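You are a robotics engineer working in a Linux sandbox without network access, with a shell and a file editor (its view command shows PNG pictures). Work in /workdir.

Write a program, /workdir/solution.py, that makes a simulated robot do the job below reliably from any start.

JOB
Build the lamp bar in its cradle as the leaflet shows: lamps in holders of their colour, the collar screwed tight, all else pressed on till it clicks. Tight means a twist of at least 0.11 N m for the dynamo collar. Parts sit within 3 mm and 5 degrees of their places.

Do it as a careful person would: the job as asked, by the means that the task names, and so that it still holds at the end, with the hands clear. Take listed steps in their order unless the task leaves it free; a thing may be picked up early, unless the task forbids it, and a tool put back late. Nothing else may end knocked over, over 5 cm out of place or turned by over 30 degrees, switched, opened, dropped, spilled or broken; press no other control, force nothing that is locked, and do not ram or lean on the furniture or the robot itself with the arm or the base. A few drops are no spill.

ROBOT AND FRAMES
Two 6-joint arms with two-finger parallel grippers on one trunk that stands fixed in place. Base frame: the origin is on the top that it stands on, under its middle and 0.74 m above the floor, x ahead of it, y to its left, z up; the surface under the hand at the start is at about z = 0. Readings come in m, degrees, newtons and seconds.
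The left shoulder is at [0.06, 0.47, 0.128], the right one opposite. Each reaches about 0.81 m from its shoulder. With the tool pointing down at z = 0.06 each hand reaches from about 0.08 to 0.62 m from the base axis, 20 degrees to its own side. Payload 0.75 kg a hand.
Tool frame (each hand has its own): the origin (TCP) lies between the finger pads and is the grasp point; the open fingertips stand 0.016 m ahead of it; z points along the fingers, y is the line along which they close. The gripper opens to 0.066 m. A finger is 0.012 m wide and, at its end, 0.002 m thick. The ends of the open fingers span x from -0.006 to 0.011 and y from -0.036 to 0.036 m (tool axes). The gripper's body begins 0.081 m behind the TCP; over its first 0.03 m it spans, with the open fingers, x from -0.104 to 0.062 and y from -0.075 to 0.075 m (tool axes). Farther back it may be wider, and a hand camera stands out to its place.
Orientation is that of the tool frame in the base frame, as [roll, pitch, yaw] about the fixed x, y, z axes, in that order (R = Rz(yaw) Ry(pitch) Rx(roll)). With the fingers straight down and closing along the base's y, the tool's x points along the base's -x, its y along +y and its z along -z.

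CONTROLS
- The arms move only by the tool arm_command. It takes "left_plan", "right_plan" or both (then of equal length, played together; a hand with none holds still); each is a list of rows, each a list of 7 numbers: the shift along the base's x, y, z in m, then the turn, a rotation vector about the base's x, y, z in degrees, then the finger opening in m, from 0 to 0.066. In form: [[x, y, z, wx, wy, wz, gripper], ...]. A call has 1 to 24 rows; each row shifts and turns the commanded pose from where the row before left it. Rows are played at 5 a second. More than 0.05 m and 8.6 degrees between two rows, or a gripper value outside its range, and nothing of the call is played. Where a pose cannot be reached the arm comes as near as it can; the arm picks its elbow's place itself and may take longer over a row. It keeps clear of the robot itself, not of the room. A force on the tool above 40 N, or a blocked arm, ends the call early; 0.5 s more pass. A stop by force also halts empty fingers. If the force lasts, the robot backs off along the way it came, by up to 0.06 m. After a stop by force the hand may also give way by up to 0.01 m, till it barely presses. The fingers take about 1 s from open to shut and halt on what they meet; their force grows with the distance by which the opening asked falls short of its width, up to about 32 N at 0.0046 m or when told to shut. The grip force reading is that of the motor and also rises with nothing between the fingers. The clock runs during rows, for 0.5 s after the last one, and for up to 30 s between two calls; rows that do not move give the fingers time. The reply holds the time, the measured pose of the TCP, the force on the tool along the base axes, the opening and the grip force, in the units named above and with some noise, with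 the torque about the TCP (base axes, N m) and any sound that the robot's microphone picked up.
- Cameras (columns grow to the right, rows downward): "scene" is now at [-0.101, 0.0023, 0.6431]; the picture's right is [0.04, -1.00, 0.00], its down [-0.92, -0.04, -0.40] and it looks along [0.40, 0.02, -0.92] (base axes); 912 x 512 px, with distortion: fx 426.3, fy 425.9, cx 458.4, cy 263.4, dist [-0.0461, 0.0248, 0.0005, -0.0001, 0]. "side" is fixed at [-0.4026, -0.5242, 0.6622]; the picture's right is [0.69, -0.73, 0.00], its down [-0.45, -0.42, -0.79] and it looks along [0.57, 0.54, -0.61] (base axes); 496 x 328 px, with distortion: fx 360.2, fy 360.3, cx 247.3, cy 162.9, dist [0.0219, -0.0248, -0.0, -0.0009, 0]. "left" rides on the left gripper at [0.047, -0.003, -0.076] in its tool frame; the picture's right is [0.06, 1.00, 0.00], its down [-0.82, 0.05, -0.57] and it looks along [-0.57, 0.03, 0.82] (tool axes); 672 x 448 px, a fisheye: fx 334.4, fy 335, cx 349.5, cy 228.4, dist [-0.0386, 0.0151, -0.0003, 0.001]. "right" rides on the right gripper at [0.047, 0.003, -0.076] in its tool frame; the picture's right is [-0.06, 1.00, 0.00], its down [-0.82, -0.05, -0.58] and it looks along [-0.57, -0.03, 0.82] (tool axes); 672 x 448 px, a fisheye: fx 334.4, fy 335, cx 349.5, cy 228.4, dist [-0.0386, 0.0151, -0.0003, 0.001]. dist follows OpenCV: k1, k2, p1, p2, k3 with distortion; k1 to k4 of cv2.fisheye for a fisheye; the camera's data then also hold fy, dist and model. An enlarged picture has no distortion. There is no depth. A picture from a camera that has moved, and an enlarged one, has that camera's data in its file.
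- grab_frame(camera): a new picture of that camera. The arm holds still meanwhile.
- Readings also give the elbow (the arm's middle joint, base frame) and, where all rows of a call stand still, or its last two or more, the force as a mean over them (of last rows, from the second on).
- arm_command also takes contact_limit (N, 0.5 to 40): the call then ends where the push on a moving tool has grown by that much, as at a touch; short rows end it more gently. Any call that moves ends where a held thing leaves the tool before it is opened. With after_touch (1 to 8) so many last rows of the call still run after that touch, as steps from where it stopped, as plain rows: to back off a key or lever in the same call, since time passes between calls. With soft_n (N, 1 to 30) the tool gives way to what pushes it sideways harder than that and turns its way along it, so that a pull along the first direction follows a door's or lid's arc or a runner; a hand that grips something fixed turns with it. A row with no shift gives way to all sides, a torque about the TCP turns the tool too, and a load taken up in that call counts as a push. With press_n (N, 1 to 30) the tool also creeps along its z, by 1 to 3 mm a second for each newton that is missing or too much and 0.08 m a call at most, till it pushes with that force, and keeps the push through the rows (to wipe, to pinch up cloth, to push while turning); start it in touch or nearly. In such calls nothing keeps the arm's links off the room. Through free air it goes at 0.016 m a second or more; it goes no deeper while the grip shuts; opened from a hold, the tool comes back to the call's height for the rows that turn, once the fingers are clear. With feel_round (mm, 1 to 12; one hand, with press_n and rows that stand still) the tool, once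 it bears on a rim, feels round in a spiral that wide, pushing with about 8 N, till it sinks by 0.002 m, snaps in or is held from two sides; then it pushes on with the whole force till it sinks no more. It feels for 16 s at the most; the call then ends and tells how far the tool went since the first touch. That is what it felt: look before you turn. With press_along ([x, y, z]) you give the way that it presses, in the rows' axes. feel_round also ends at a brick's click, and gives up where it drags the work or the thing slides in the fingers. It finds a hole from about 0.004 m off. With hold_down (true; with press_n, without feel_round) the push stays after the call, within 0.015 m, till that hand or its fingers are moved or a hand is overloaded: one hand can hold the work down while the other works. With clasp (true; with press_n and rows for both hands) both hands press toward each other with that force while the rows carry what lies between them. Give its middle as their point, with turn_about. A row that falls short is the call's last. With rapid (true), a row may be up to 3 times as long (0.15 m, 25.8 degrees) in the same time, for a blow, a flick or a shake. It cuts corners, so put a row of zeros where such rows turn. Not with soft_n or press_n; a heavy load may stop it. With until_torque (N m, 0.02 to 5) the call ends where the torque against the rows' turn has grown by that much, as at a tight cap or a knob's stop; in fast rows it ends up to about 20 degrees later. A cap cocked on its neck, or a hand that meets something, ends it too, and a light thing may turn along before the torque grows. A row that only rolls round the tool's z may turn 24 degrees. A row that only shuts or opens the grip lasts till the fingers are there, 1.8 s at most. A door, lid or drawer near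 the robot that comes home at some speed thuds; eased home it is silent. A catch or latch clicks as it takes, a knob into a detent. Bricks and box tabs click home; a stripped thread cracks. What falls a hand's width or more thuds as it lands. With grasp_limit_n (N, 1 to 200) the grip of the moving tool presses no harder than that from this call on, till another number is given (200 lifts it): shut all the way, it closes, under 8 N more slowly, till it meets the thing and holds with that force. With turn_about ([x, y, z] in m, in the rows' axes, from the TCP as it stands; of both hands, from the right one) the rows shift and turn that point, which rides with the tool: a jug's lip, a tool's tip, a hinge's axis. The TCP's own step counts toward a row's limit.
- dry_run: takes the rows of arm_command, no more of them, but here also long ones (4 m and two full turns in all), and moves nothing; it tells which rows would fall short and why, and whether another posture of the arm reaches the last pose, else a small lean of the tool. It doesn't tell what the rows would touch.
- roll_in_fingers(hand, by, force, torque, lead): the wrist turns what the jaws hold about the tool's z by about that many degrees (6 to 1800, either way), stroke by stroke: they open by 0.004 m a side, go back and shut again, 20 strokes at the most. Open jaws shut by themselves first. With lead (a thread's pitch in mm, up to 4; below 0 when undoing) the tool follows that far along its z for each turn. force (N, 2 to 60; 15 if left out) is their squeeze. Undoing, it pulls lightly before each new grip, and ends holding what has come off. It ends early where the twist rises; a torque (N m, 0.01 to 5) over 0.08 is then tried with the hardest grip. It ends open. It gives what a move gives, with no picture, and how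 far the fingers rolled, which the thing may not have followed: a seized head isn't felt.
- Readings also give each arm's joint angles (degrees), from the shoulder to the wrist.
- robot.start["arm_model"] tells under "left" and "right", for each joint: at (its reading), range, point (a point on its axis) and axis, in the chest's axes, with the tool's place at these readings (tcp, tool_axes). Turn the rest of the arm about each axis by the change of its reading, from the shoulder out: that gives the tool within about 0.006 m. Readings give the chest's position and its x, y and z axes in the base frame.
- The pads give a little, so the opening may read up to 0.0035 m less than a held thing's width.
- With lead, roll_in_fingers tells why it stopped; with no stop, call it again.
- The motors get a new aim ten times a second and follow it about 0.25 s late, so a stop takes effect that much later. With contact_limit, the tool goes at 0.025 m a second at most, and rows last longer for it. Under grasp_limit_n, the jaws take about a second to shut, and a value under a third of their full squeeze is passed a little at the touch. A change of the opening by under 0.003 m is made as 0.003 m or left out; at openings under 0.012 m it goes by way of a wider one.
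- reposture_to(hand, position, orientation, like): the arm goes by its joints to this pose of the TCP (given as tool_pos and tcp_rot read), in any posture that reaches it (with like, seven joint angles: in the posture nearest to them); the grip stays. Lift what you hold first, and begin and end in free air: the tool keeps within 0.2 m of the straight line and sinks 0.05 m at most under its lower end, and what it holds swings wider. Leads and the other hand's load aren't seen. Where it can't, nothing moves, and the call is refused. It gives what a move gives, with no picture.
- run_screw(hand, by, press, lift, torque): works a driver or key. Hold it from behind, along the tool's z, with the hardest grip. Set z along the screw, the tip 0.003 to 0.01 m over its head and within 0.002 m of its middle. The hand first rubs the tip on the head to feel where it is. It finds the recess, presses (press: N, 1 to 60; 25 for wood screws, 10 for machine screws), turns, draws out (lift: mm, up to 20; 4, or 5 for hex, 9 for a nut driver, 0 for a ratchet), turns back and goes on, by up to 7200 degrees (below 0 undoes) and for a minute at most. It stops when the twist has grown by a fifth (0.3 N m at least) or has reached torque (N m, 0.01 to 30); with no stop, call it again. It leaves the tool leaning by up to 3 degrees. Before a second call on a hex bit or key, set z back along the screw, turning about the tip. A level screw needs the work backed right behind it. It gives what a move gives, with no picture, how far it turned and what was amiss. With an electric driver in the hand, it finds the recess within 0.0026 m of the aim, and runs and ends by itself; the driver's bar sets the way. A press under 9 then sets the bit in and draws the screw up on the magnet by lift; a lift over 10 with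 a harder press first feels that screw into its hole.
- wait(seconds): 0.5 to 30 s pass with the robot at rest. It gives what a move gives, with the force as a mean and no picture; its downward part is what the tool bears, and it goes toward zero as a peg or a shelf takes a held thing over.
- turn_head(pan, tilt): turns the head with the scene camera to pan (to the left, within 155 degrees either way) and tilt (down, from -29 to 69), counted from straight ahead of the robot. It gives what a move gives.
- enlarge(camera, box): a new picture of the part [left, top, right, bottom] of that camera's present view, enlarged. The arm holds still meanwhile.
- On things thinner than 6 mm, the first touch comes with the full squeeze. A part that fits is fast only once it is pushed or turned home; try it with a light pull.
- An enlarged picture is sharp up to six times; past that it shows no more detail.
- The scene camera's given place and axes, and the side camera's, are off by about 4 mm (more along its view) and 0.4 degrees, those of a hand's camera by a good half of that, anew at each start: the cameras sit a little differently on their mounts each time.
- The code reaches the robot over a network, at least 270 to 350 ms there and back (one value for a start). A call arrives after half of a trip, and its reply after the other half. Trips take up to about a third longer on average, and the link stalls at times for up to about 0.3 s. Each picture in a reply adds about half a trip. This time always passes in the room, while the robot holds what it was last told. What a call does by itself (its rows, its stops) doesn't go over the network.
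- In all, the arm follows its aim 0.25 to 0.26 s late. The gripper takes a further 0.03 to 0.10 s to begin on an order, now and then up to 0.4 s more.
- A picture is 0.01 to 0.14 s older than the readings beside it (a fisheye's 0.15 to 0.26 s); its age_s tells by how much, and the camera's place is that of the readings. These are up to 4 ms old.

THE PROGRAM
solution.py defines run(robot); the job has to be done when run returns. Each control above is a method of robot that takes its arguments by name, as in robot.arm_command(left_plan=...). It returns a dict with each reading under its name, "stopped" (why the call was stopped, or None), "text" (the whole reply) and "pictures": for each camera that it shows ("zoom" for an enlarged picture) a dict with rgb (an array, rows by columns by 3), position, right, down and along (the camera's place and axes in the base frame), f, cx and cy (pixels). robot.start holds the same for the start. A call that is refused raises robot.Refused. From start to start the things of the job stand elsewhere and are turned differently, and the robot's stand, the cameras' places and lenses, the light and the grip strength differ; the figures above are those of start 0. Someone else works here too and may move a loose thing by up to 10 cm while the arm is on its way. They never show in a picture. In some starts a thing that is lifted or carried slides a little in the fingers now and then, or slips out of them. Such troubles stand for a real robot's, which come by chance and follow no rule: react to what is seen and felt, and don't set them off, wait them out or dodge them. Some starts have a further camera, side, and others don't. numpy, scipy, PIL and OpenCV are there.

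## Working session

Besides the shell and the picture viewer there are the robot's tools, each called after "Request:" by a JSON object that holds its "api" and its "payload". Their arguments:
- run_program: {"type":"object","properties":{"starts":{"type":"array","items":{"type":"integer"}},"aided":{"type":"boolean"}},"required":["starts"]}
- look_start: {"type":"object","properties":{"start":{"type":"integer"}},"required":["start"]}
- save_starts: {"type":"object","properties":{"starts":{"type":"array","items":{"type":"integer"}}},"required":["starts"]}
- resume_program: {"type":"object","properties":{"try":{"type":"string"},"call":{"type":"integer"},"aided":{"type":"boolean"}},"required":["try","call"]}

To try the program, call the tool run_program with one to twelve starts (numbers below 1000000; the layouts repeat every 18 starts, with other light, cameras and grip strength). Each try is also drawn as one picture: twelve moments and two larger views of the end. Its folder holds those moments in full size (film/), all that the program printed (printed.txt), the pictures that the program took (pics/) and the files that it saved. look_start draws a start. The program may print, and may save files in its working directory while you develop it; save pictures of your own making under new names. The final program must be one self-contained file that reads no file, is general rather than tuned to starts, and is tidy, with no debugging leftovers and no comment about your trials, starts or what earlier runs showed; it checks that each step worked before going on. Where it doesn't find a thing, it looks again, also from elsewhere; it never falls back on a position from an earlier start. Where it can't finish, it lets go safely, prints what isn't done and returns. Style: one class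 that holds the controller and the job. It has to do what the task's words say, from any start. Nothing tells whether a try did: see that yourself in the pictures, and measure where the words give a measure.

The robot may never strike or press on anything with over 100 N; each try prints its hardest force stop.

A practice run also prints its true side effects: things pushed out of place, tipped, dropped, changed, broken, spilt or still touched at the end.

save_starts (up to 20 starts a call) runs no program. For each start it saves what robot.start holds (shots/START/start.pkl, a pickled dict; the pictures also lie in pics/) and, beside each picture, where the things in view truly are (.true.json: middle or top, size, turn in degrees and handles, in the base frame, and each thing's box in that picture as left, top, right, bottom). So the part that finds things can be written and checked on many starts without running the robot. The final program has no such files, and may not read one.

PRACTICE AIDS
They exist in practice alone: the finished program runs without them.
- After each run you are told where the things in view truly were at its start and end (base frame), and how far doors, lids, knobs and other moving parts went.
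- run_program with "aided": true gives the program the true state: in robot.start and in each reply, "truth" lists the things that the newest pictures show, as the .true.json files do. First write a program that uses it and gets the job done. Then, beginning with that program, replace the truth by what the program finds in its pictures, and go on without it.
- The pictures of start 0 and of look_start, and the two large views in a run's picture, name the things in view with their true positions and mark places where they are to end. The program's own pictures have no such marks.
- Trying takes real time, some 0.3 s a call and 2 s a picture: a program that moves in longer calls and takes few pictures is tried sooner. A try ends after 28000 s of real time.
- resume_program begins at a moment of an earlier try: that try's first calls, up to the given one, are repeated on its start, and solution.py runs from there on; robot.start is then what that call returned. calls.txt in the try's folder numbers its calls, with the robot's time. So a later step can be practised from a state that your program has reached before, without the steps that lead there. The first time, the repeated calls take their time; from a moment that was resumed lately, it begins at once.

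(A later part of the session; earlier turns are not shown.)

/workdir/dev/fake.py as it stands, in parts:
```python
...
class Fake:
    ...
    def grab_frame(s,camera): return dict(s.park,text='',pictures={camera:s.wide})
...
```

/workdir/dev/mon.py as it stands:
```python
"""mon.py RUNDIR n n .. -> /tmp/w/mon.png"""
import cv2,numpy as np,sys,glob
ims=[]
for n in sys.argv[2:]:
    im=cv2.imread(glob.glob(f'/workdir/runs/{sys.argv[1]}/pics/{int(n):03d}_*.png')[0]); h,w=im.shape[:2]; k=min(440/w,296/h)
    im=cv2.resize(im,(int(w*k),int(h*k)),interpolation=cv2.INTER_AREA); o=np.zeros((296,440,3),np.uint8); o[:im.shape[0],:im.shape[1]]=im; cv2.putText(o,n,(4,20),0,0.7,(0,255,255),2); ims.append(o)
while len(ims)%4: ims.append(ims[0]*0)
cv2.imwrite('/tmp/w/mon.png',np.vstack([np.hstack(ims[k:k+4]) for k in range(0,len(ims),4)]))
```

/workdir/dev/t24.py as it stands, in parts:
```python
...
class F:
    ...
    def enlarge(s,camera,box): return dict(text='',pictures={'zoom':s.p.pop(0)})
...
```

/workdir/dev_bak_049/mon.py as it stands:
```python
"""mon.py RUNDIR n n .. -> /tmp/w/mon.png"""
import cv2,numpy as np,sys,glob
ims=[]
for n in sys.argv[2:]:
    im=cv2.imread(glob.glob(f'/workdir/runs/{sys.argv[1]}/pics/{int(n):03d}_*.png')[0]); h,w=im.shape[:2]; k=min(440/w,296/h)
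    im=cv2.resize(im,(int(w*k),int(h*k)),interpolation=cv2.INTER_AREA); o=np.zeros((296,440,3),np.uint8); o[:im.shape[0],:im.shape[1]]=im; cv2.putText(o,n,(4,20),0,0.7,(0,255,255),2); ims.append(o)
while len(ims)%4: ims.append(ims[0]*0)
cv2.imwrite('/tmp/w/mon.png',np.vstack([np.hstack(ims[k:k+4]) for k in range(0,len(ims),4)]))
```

View /workdir/runs/053_start192/film.png

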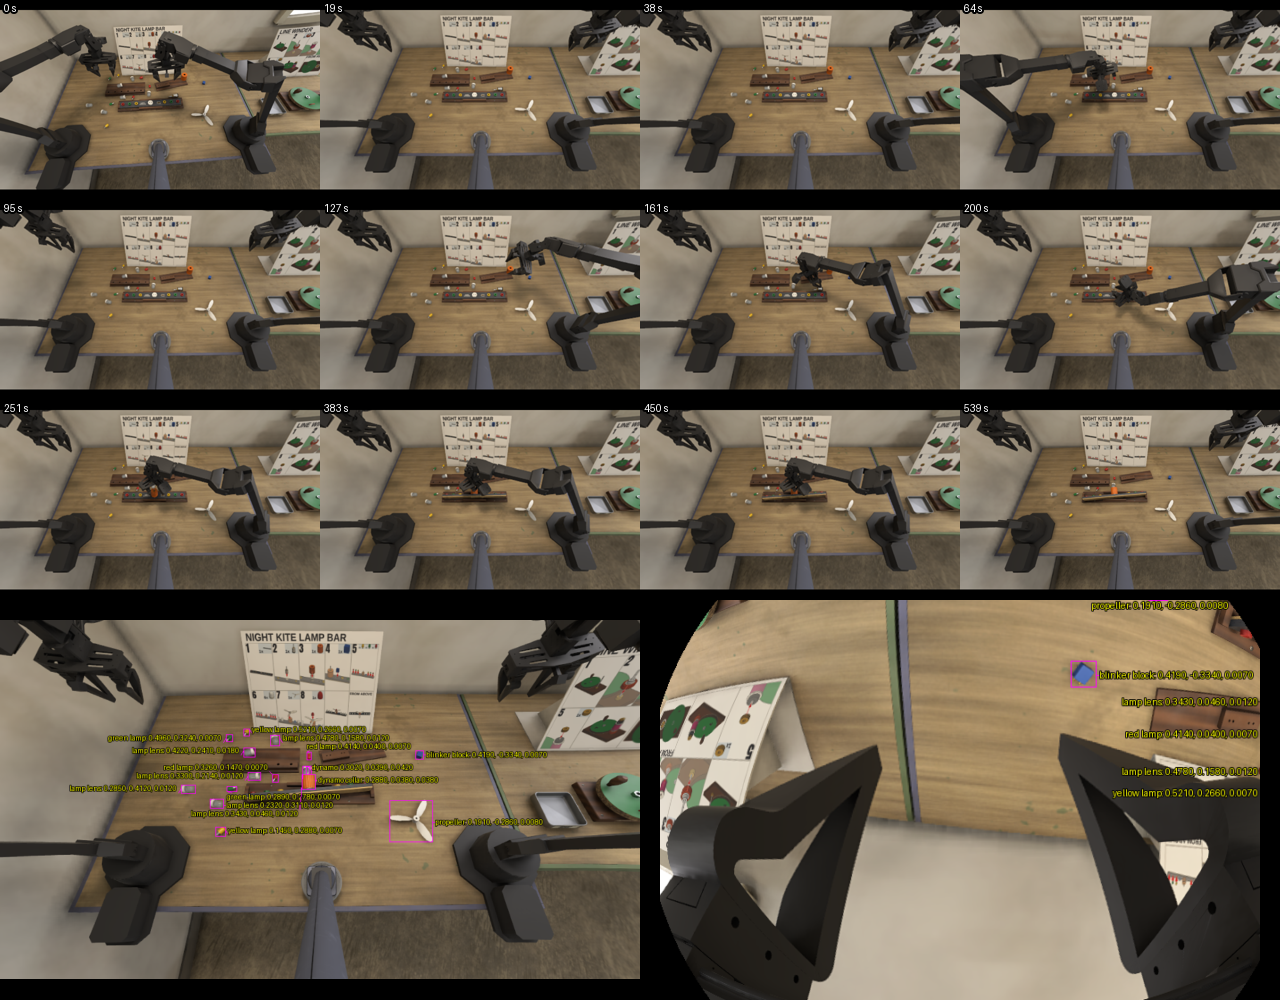

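View /workdir/runs/053_start187/film.png

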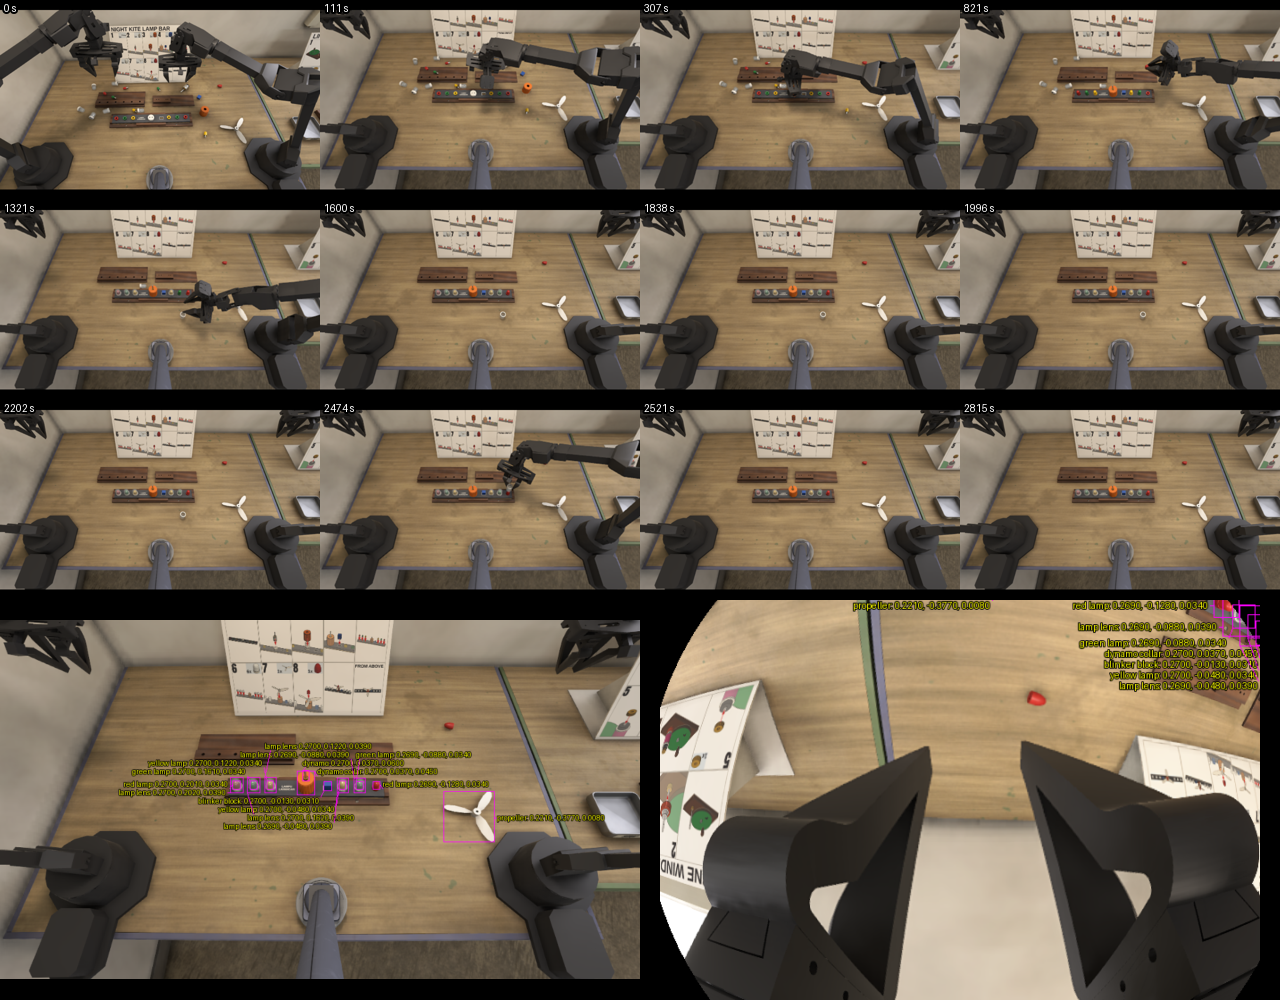

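```bash
cd /workdir; cat > solution.py <<'E'
def run(robot):
    def show(s):
        print({k: v for k, v in s.items() if k in ("clock", "stopped", "right_tool_pos", "right_tcp_rot", "right_force", "right_wrist_torque", "right_gripper_width", "right_joint angles", "fingers rolled")})
        print([l for l in s["text"].split("\n") if not l.startswith(("left_", "right_", "chest", "head", "clock"))])
    show(robot.start)
    robot.enlarge(camera="scene", box=[330, 160, 560, 290])
    robot.grab_frame(camera="right")
    show(robot.roll_in_fingers(hand="right", by=1440, force=15, torque=0.19, lead=2))
    robot.enlarge(camera="scene", box=[330, 160, 560, 290])
    robot.grab_frame(camera="right")
E
cd dev; ls ../runs/053_start187/pics/*.json | sed 's/.*\///' | awk -F_ '$1>620' | sed 's/.json//' | sort -n | tr '\n' ' ' | cut -c1-3000; cat snaps.py | head -20; ls ../runs/0[34]*_start*/trace.txt | wc -l; grep -h "rolled" ../runs/04[0-6]_start*/trace.txt | cut -c1-150 | head -60
```

```text
622_zoom 626_zoom 631_zoom 633_zoom 635_zoom 639_scene 640_zoom 641_zoom 642_zoom 643_zoom 644_zoom 645_zoom 646_zoom 647_scene 648_zoom 649_zoom 651_zoom 669_zoom 679_zoom 680_zoom 681_right 699_scene 700_zoom 702_left 703_zoom 704_zoom 707_right 708_zoom 709_zoom 710_zoom 711_zoom 712_zoom 713_zoom 714_zoom 715_zoom 716_zoom 717_zoom 718_zoom 719_zoom 720_zoom 721_zoom 722_zoom 723_zoom 724_zoom 725_zoom 726_zoom 729_left 730_zoom 733_right 734_zoom 735_zoom 736_zoom 740_zoom 744_scene 745_zoom 746_zoom 747_zoom 748_zoom 749_zoom 750_zoom 751_zoom 752_scene 753_zoom 754_zoom 755_scene 756_zoom 758_left 759_zoom 760_zoom 761_zoom 762_zoom 765_right 766_zoom 767_zoom 768_zoom 769_zoom 770_zoom 771_zoom 772_zoom 773_zoom 774_zoom 775_zoom 776_zoom 777_zoom 778_zoom 779_zoom 780_zoom 781_zoom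 782_zoom 783_zoom 784_zoom 785_zoom 786_zoom 787_zoom 788_zoom 789_zoom 790_zoom 791_zoom 793_zoom 796_zoom 800_scene 801_zoom 802_zoom 803_zoom 804_zoom 805_zoom 806_zoom 807_zoom 808_scene 809_zoom 810_zoom 811_zoom 812_zoom 813_scene 814_zoom 816_left 817_zoom 818_zoom 821_right 822_zoom 823_zoom 824_zoom 825_zoom 826_zoom 827_zoom 828_zoom 829_zoom 830_zoom 831_zoom 832_zoom 833_zoom 834_zoom 835_zoom 836_zoom 837_zoom 838_zoom 839_zoom 840_zoom 841_zoom 842_zoom 843_zoom 844_zoom 845_zoom 846_zoom 849_left 850_zoom 853_right 854_zoom 855_zoom 856_zoom 860_zoom 864_scene 865_zoom 866_zoom 867_zoom 868_zoom 869_zoom 870_zoom 871_zoom 872_scene 873_zoom 874_zoom 875_scene 876_zoom 878_left 879_zoom 880_zoom 883_right 884_zoom 885_zoom 886_zoom 887_zoom 888_zoom 889_zoom 890_zoom 891_zoom 892_zoom 893_zoom 894_zoom 895_zoom 896_zoom 897_zoom 898_zoom 899_zoom 900_zoom 901_zoom 902_zoom 903_zoom 908_zoom 914_zoom 918_scene 919_zoom 920_zoom 921_zoom 922_zoom 923_zoom 924_zoom 925_zoom 926_scene 927_zoom 928_zoom 929_scene 930_zoom 932_left 933_zoom 934_zoom 937_right 938_zoom 939_zoom 940_zoom 941_zoom 942_zoom 943_zoom 944_zoom 945_zoom 946_zoom 947_zoom 948_zoom 949_zoom 950_zoom 951_zoom 952_zoom 953_zoom 954_zoom 955_zoom 956_zoom 957_zoom 960_left 961_zoom 964_right 965_zoom 966_zoom 967_zoom 970_zoom 974_scene 975_zoom 976_zoom 977_zoom 978_zoom 979_zoom 980_zoom 981_zoom 982_scene 983_zoom 984_zoom 985_scene 986_zoom 988_left 989_zoom 990_zoom 991_zoom 992_zoom 993_zoom 996_right 997_zoom 998_zoom 999_zoom 1000_zoom 1001_zoom 1002_zoom 1003_zoom 1004_zoom 1005_zoom 1006_zoom 1007_zoom 1008_zoom 1009_zoom 1010_zoom 1011_zoom 1012_zoom 1013_zoom 1014_zoom 1015_zoom 1016_zoom 1019_zoom 1023_scene 1024_zoom 1025_zoom 1026_zoom 1027_zoom 1028_zoom 1029_zoom 1030_zoom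 1031_scene 1032_zoom 1033_zoom 1034_zoom 1035_zoom 1036_scene 1037_zoom 1039_left 1040_zoom 1041_zoom 1042_zoom 1043_zoom 1044_zoom 1045_zoom 1048_right 1049_zoom 1050_zoom 1051_zoom 1052_zoom 1053_zoom 1054_zoom 1055_zoom 1056_zoom 1057_zoom 1058_zoom 1059_zoom 1060_zoom 1061_zoom 1062_zoom 1063_zoom 1064_zoom 1065_zoom 1066_zoom 1067_zoom 1068_zoom 1069_zoom 1070_zoom 1071_zoom 1072_zoom 1073_
import sys,pickle,glob,re
def load(f):
    L=[]
    with open(f,'rb') as h:
        while 1:
            try: L.append(pickle.load(h))
            except EOFError: return L
import core
for d in sys.argv[1:]:
  for d in sorted(glob.glob('/workdir/runs/'+d+'*')):
    L=load(d+'/log.pkl'); ev=[]; net=0
    for n,k,a,r,ex,note in L:
        m=ex.partition('heard:')[2].split('|')[0].strip()
        if m:
            net+=m.count('snap')-m.count('pop'); ev.append(f"{n}:{(note[2] or '-').split()[-1][:4] if note else '?'}:{m}")
    print(d.split('/')[-1],'net',net,' '.join(e for e in ev if not re.match(r'\d+:(lamp|lens|blin|dyna):snap$',e)))
44
  303 rolled 386.0 None [278.   40.   58.5] 
  383 rolled 431.0 None [276.8  40.7  55.9] 
  452 rolled 253.0 the twist at the wrist rose to the torque asked for [277.5  38.4  52.9] 
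  504 rolled 8.0 the twist at the wrist rose to the torque asked for [278.5  38.5  57.3] 
  336 rolled 452.0 None [223.2 -14.1  50.8] 
  446 rolled 607.0 the arm has no room for the strokes [223.7 -16.3  46.1] 
  500 rolled 6.0 the twist at the wrist rose to the torque asked for [221.2 -15.7  49.8] 
  361 rolled 633.0 None [267.9  36.4  57.8] 
  438 rolled 406.0 None [269.8  35.8  71.2] 
  470 rolled 51.0 the twist at the wrist rose to the torque asked for [270.7  32.9  73.2] 
  519 rolled 13.0 the twist at the wrist rose to the torque asked for [273.   31.5  49.9] 
  303 rolled 554.0 None [224.3 -15.5  38.8] 
  386 rolled 497.0 the twist at the wrist rose to the torque asked for [216.8 -14.5  66.4] 
  417 rolled 8.0 the twist at the wrist rose to the torque asked for [220.3 -16.6  70.2] 
  356 rolled 366.0 None [227.9 -10.2  45.3] 
  444 rolled 440.0 None [229.6  -8.8  49.5] 
  513 rolled 258.0 the twist at the wrist rose to the torque asked for [226.1 -11.   45.3] 
  565 rolled 6.0 the twist at the wrist rose to the torque asked for [232.1  -7.4  59.2] 
  321 rolled 454.0 None [172.5  32.5  55. ] 
  396 rolled 622.0 the twist at the wrist rose to the torque asked for [176.3  32.1  66.2] 
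  449 rolled 1.0 the twist at the wrist rose to the torque asked for [174.5  35.7  56.6] 
  359 rolled 376.0 None [173.9  34.6  42.3] 0
  438 rolled 414.0 None [174.6  33.5  44.9] 0
  516 rolled 306.0 the twist at the wrist rose to the torque asked for [173.9  34.5  47.2] 0
  573 rolled 5.0 the twist at the wrist rose to the torque asked for [174.5  32.   49.8] 0
  364 rolled 527.0 None [269.   37.7  61.4] 0
  421 rolled 556.0 the twist at the wrist rose to the torque asked for [269.5  38.2  63.4] 0
  475 rolled 13.0 the twist at the wrist rose to the torque asked for [268.3  39.7  56.7] 0
  287 rolled 493.0 the arm has no room for the strokes [272.8  36.5  64.8] 0
  358 rolled 580.0 the twist at the wrist rose to the torque asked for [272.7  36.1  62.3] 0
  388 rolled 0.0 the twist at the wrist rose to the torque asked for [274.4  37.   72.2] 0
  318 rolled 396.0 None [267.3  45.4  43.2] 0
  403 rolled 396.0 None [266.2  44.5  51.1] 0
  475 rolled 299.0 the twist at the wrist rose to the torque asked for [266.2  44.9  57. ] 0
  530 rolled 0.0 the twist at the wrist rose to the torque asked for [267.7  43.5  64.5] 0
  376 rolled 347.0 None [173.1  37.3  47.9] 0
  458 rolled 543.0 None [173.2  36.2  50.5] 0
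  492 rolled 182.0 the twist at the wrist rose to the torque asked for [165.6  34.2  70.8] 0
  519 rolled 8.0 the twist at the wrist rose to the torque asked for [172.4  34.9  67.6] 0
  353 rolled 423.0 None [269.8  33.3  47.3] 0
  411 rolled 664.0 the twist at the wrist rose to the torque asked for [268.1  32.6  65.9] 0
  462 rolled 6.0 the twist at the wrist rose to the torque asked for [267.7  33.2  68.3] 0
  356 rolled 601.0 None [120.8 -11.7  52.1] 0
  444 rolled 480.0 None [121.  -11.9  50.5] 0
  500 rolled 13.0 the twist at the wrist rose to the torque asked for [123.3 -12.6  50. ] 0
  309 rolled 660.0 None [272.8  35.   57.2] 0
  358 rolled 446.0 the twist at the wrist rose to the torque asked for [273.8  36.7  62.4] 0
  396 rolled 8.0 the twist at the wrist rose to the torque asked for [274.6  37.   69.4] 0
  441 rolled 592.0 None [272.1  36.1  55.6] 0
  533 rolled 486.0 the twist at the wrist rose to the torque asked for [273.3  33.7  53.2] 0
  582 rolled 6.0 the twist at the wrist rose to the torque asked for [270.5  34.3  52.8] 0
  401 rolled 607.0 None [222.5 -16.2  51.9] 0
  448 rolled 479.0 the twist at the wrist rose to the torque asked for [223.2 -15.8  69.4] 0
  476 rolled 1.0 the twist at the wrist rose to the torque asked for [222.3 -14.8  70. ] 0
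  478 rolled 660.0 None [274.8  38.2  68.4] 0
  560 rolled 432.0 the twist at the wrist rose to the torque asked for [272.3  37.   59.4] 0
  612 rolled 13.0 the twist at the wrist rose to the torque asked for [270.4  34.7  60.4] 0
  315 rolled 600.0 None [217.5 -14.2  63.6] 0
  403 rolled 479.0 the twist at the wrist rose to the torque asked for [218.2 -11.3  60. ] 0
  432 rolled 0.0 the twist at the wrist rose to the torque asked for [220.1 -12.5  69.3] 0
```

Request:
{"api": "resume_program", "payload": {"try": "053_start192", "call": 127}}

```text
start 192: the program ran to its end; ended at 396 s after 5 calls; force stops 0; side effects: none; picture: runs/054_start192/film.png
truly, at the start (base frame, m): dynamo middle [0.319, -0.111, 0.012], turned 7.0 degrees; dynamo collar middle [0.463, -0.199, 0.027], turned 101.0 degrees; blinker block middle [0.419, -0.334, 0.007], turned -113.0 degrees; red lamp middle [0.326, 0.147, 0.007], turned -107.0 degrees; green lamp middle [0.496, 0.324, 0.007], turned 153.0 degrees; yellow lamp middle [0.145, 0.288, 0.007], turned 138.0 degrees; yellow lamp middle [0.521, 0.266, 0.007], turned -22.0 degrees; green lamp middle [0.289, 0.278, 0.007], turned 111.0 degrees; red lamp middle [0.414, 0.04, 0.007], turned -175.0 degrees; lamp lens middle [0.422, 0.241, 0.018], turned 129.0 degrees; lamp lens middle [0.285, 0.412, 0.012], turned -89.0 degrees; lamp lens middle [0.478, 0.158, 0.012], turned -160.0 degrees; lamp lens middle [0.343, 0.046, 0.012], turned 177.0 degrees; lamp lens middle [0.33, 0.214, 0.012], turned 92.0 degrees; lamp lens middle [0.232, 0.311, 0.012], turned -105.0 degrees; propeller middle [0.191, -0.286, 0.008], turned 53.0 degrees
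truly, at the end (base frame, m): dynamo middle [0.27, 0.036, 0.06], turned -90.0 degrees; dynamo collar middle [0.27, 0.036, 0.045], turned 138.0 degrees; blinker block middle [0.419, -0.334, 0.007], turned -113.0 degrees; red lamp middle [0.326, 0.147, 0.007], turned -107.0 degrees; green lamp middle [0.496, 0.324, 0.007], turned 153.0 degrees; yellow lamp middle [0.145, 0.288, 0.007], turned 138.0 degrees; yellow lamp middle [0.521, 0.266, 0.007], turned -22.0 degrees; green lamp middle [0.289, 0.278, 0.007], turned 111.0 degrees; red lamp middle [0.414, 0.04, 0.007], turned -175.0 degrees; lamp lens middle [0.422, 0.241, 0.018], turned 129.0 degrees; lamp lens middle [0.285, 0.412, 0.012], turned -89.0 degrees; lamp lens middle [0.478, 0.158, 0.012], turned -160.0 degrees; lamp lens middle [0.343, 0.046, 0.012], turned 177.0 degrees; lamp lens middle [0.33, 0.214, 0.012], turned 92.0 degrees; lamp lens middle [0.232, 0.311, 0.012], turned -105.0 degrees; propeller middle [0.191, -0.286, 0.008], turned 53.0 degrees
{'stopped': None, 'clock': 335.1, 'right_tool_pos': [0.2637, 0.0387, 0.0791], 'right_tcp_rot': [-174.1, 1.5, 34.8], 'right_force': [-2.3, -4.0, -0.8], 'right_wrist_torque': [-0.05, -0.04, -0.04], 'right_gripper_width': 0.056, 'right_joint angles': [66.1, 41.5, 0.0, 55.3, 5.8, 81.4, -149.5]}
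["right joints allow a turn about the tool's z of: [320.0, -20.0]"]
{'stopped': 'the twist at the wrist rose to the torque asked for', 'clock': 394.8, 'right_tool_pos': [0.2618, 0.0396, 0.069], 'right_tcp_rot': [-178.1, -6.6, 120.6], 'right_force': [-0.2, 1.6, -0.7], 'right_wrist_torque': [0.04, -0.09, -0.07], 'right_gripper_width': 0.0659, 'right_joint angles': [66.0, 41.4, 0.0, 57.4, 6.6, 78.9, 124.1], 'fingers rolled': 250.0}
['fingers rolled: 250.0', 'strokes: 3', 'stopped: the twist at the wrist rose to the torque asked for']
```

```bash
cd /workdir; cp solution.py dev/probe2.py; cp solution_053.py solution.py; ls $(ls -dt runs/* | head -1)/pics
```

```text
160_zoom.json
160_zoom.png
161_right.json
161_right.png
164_zoom.json
164_zoom.png
165_right.json
165_right.png
```

```bash
cd /workdir; cat > solution.py <<'E'
def run(robot):
    def show(s):
        print({k: v for k, v in s.items() if k in ("clock", "stopped", "right_tool_pos", "right_tcp_rot", "right_force", "right_wrist_torque", "right_gripper_width", "right_joint angles", "fingers rolled")})
        print([l for l in s["text"].split("\n") if not l.startswith(("left_", "right_", "chest", "head", "clock"))])
    show(robot.start)
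    robot.enlarge(camera="scene", box=[330, 160, 560, 290])
    robot.grab_frame(camera="right")
E
cd dev; python mon.py 053_start187 622 626 631 633 635 648 649 651 700 740 753 796 860 914 970 1019; cp /tmp/w/mon.png /tmp/w/m187.png;  ls ../runs/053_start187/pics/*.json | sed 's/.*\///' | awk -F_ '$1>1073' | sed 's/.json//;s/_zoom/z/' | sort -n | tr '\n' ' ' | cut -c1-1500
```

```text
1074z 1075z 1076z 1077z 1078z 1079z 1080z 1084_left 1085z 1086z 1087z 1090_right 1091z 1092z 1093z 1094z 1095z 1096z 1097z 1098z 1099z 1100z 1101z 1104z 1107z 1114z 1115z 1116_right 1118z 1119z 1120_right 1125_right 1127z 1128z 1131z 1132z 1133_right 1137_right 1139z 1140z 1142z 1143z 1144_right 1154_scene 1155z 1156z 1157z 1158z 1159z 1160z 1161z 1162_scene 1163z 1164z 1165z 1166_scene 1168_left 1169z 1172_right 1173z 1174z 1175z 1176z 1177z 1178z 1179z 1180z 1181z 1182z 1183z 1184z 1185z 1186z 1187z 1188z 1189z 1190z 1191z 1192z 1193z 1196_left 1197z 1200_right 1201z 1202z 1205_left 1206z 1207z 1210_right 1211z 1212z 1213z 1214z 1215z 1216z 1217z 1218z 1219z 1220z 1221z 1222z 1223z 1224z 1225z 1226z 1227z 1228z 1229z 1233_left 1234z 1235z 1236z 1237z 1238z 1239z 1240z 1241z 1242z 1243z 1244z 1245z 1246z 1249_left 1250z 1251z 1252z 1253z 1254z 1255z 1256z 1257z 1260_right 1261z 1262z 1265_left 1266z 1267z 1270_right 1271z 1272z 1273z 1274z 1275z 1276z 1277z 1278z 1279z 1280z 1281z 1282z 1283z 1285z 1286z 1287z 1288z 1290_scene 
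```

Request:
{"api": "resume_program", "payload": {"try": "053_start192", "call": 128}}

```text
start 192: the program ran to its end; ended at 361 s after 2 calls; force stops 0; side effects: none; picture: runs/055_start192/film.png
truly, at the start (base frame, m): dynamo middle [0.319, -0.111, 0.012], turned 7.0 degrees; dynamo collar middle [0.463, -0.199, 0.027], turned 101.0 degrees; blinker block middle [0.419, -0.334, 0.007], turned -113.0 degrees; red lamp middle [0.326, 0.147, 0.007], turned -107.0 degrees; green lamp middle [0.496, 0.324, 0.007], turned 153.0 degrees; yellow lamp middle [0.145, 0.288, 0.007], turned 138.0 degrees; yellow lamp middle [0.521, 0.266, 0.007], turned -22.0 degrees; green lamp middle [0.289, 0.278, 0.007], turned 111.0 degrees; red lamp middle [0.414, 0.04, 0.007], turned -175.0 degrees; lamp lens middle [0.422, 0.241, 0.018], turned 129.0 degrees; lamp lens middle [0.285, 0.412, 0.012], turned -89.0 degrees; lamp lens middle [0.478, 0.158, 0.012], turned -160.0 degrees; lamp lens middle [0.343, 0.046, 0.012], turned 177.0 degrees; lamp lens middle [0.33, 0.214, 0.012], turned 92.0 degrees; lamp lens middle [0.232, 0.311, 0.012], turned -105.0 degrees; propeller middle [0.191, -0.286, 0.008], turned 53.0 degrees
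truly, at the end (base frame, m): dynamo middle [0.27, 0.036, 0.06], turned -91.0 degrees; dynamo collar middle [0.27, 0.036, 0.045], turned 136.0 degrees; blinker block middle [0.419, -0.334, 0.007], turned -113.0 degrees; red lamp middle [0.326, 0.147, 0.007], turned -107.0 degrees; green lamp middle [0.496, 0.324, 0.007], turned 153.0 degrees; yellow lamp middle [0.145, 0.288, 0.007], turned 138.0 degrees; yellow lamp middle [0.521, 0.266, 0.007], turned -22.0 degrees; green lamp middle [0.289, 0.278, 0.007], turned 111.0 degrees; red lamp middle [0.414, 0.04, 0.007], turned -175.0 degrees; lamp lens middle [0.422, 0.241, 0.018], turned 129.0 degrees; lamp lens middle [0.285, 0.412, 0.012], turned -89.0 degrees; lamp lens middle [0.478, 0.158, 0.012], turned -160.0 degrees; lamp lens middle [0.343, 0.046, 0.012], turned 177.0 degrees; lamp lens middle [0.33, 0.214, 0.012], turned 92.0 degrees; lamp lens middle [0.232, 0.311, 0.012], turned -105.0 degrees; propeller middle [0.191, -0.286, 0.008], turned 53.0 degrees
{'stopped': 'the grip shut on nothing', 'clock': 360.0, 'right_tool_pos': [0.2545, 0.057, 0.0835], 'right_tcp_rot': [-177.0, -6.1, 96.5], 'right_force': [-0.4, -2.1, -0.6], 'right_wrist_torque': [0.04, -0.03, 0.0], 'right_gripper_width': 0.0, 'right_joint angles': [67.8, 43.2, 0.0, 51.5, 5.6, 81.4, 150.4], 'fingers rolled': 250.0}
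['fingers rolled: 250.0', 'strokes: 2', 'stopped: the grip shut on nothing']
```

```bash
cd /workdir; cp solution_053.py solution.py; d=$(ls -dt runs/* | head -1); ls $d/pics; python - <<E
import cv2,numpy as np,glob
fs=['runs/054_start192/pics/160_zoom.png','runs/054_start192/pics/161_right.png']+sorted(glob.glob('$d/pics/*.png'))
ims=[cv2.resize(cv2.imread(f),(660,400)) for f in fs]
cv2.imwrite('/tmp/w/mon.png',np.vstack([np.hstack(ims[:2]),np.hstack(ims[2:4])]))
E
```

```text
162_zoom.json
162_zoom.png
163_right.json
163_right.png
```

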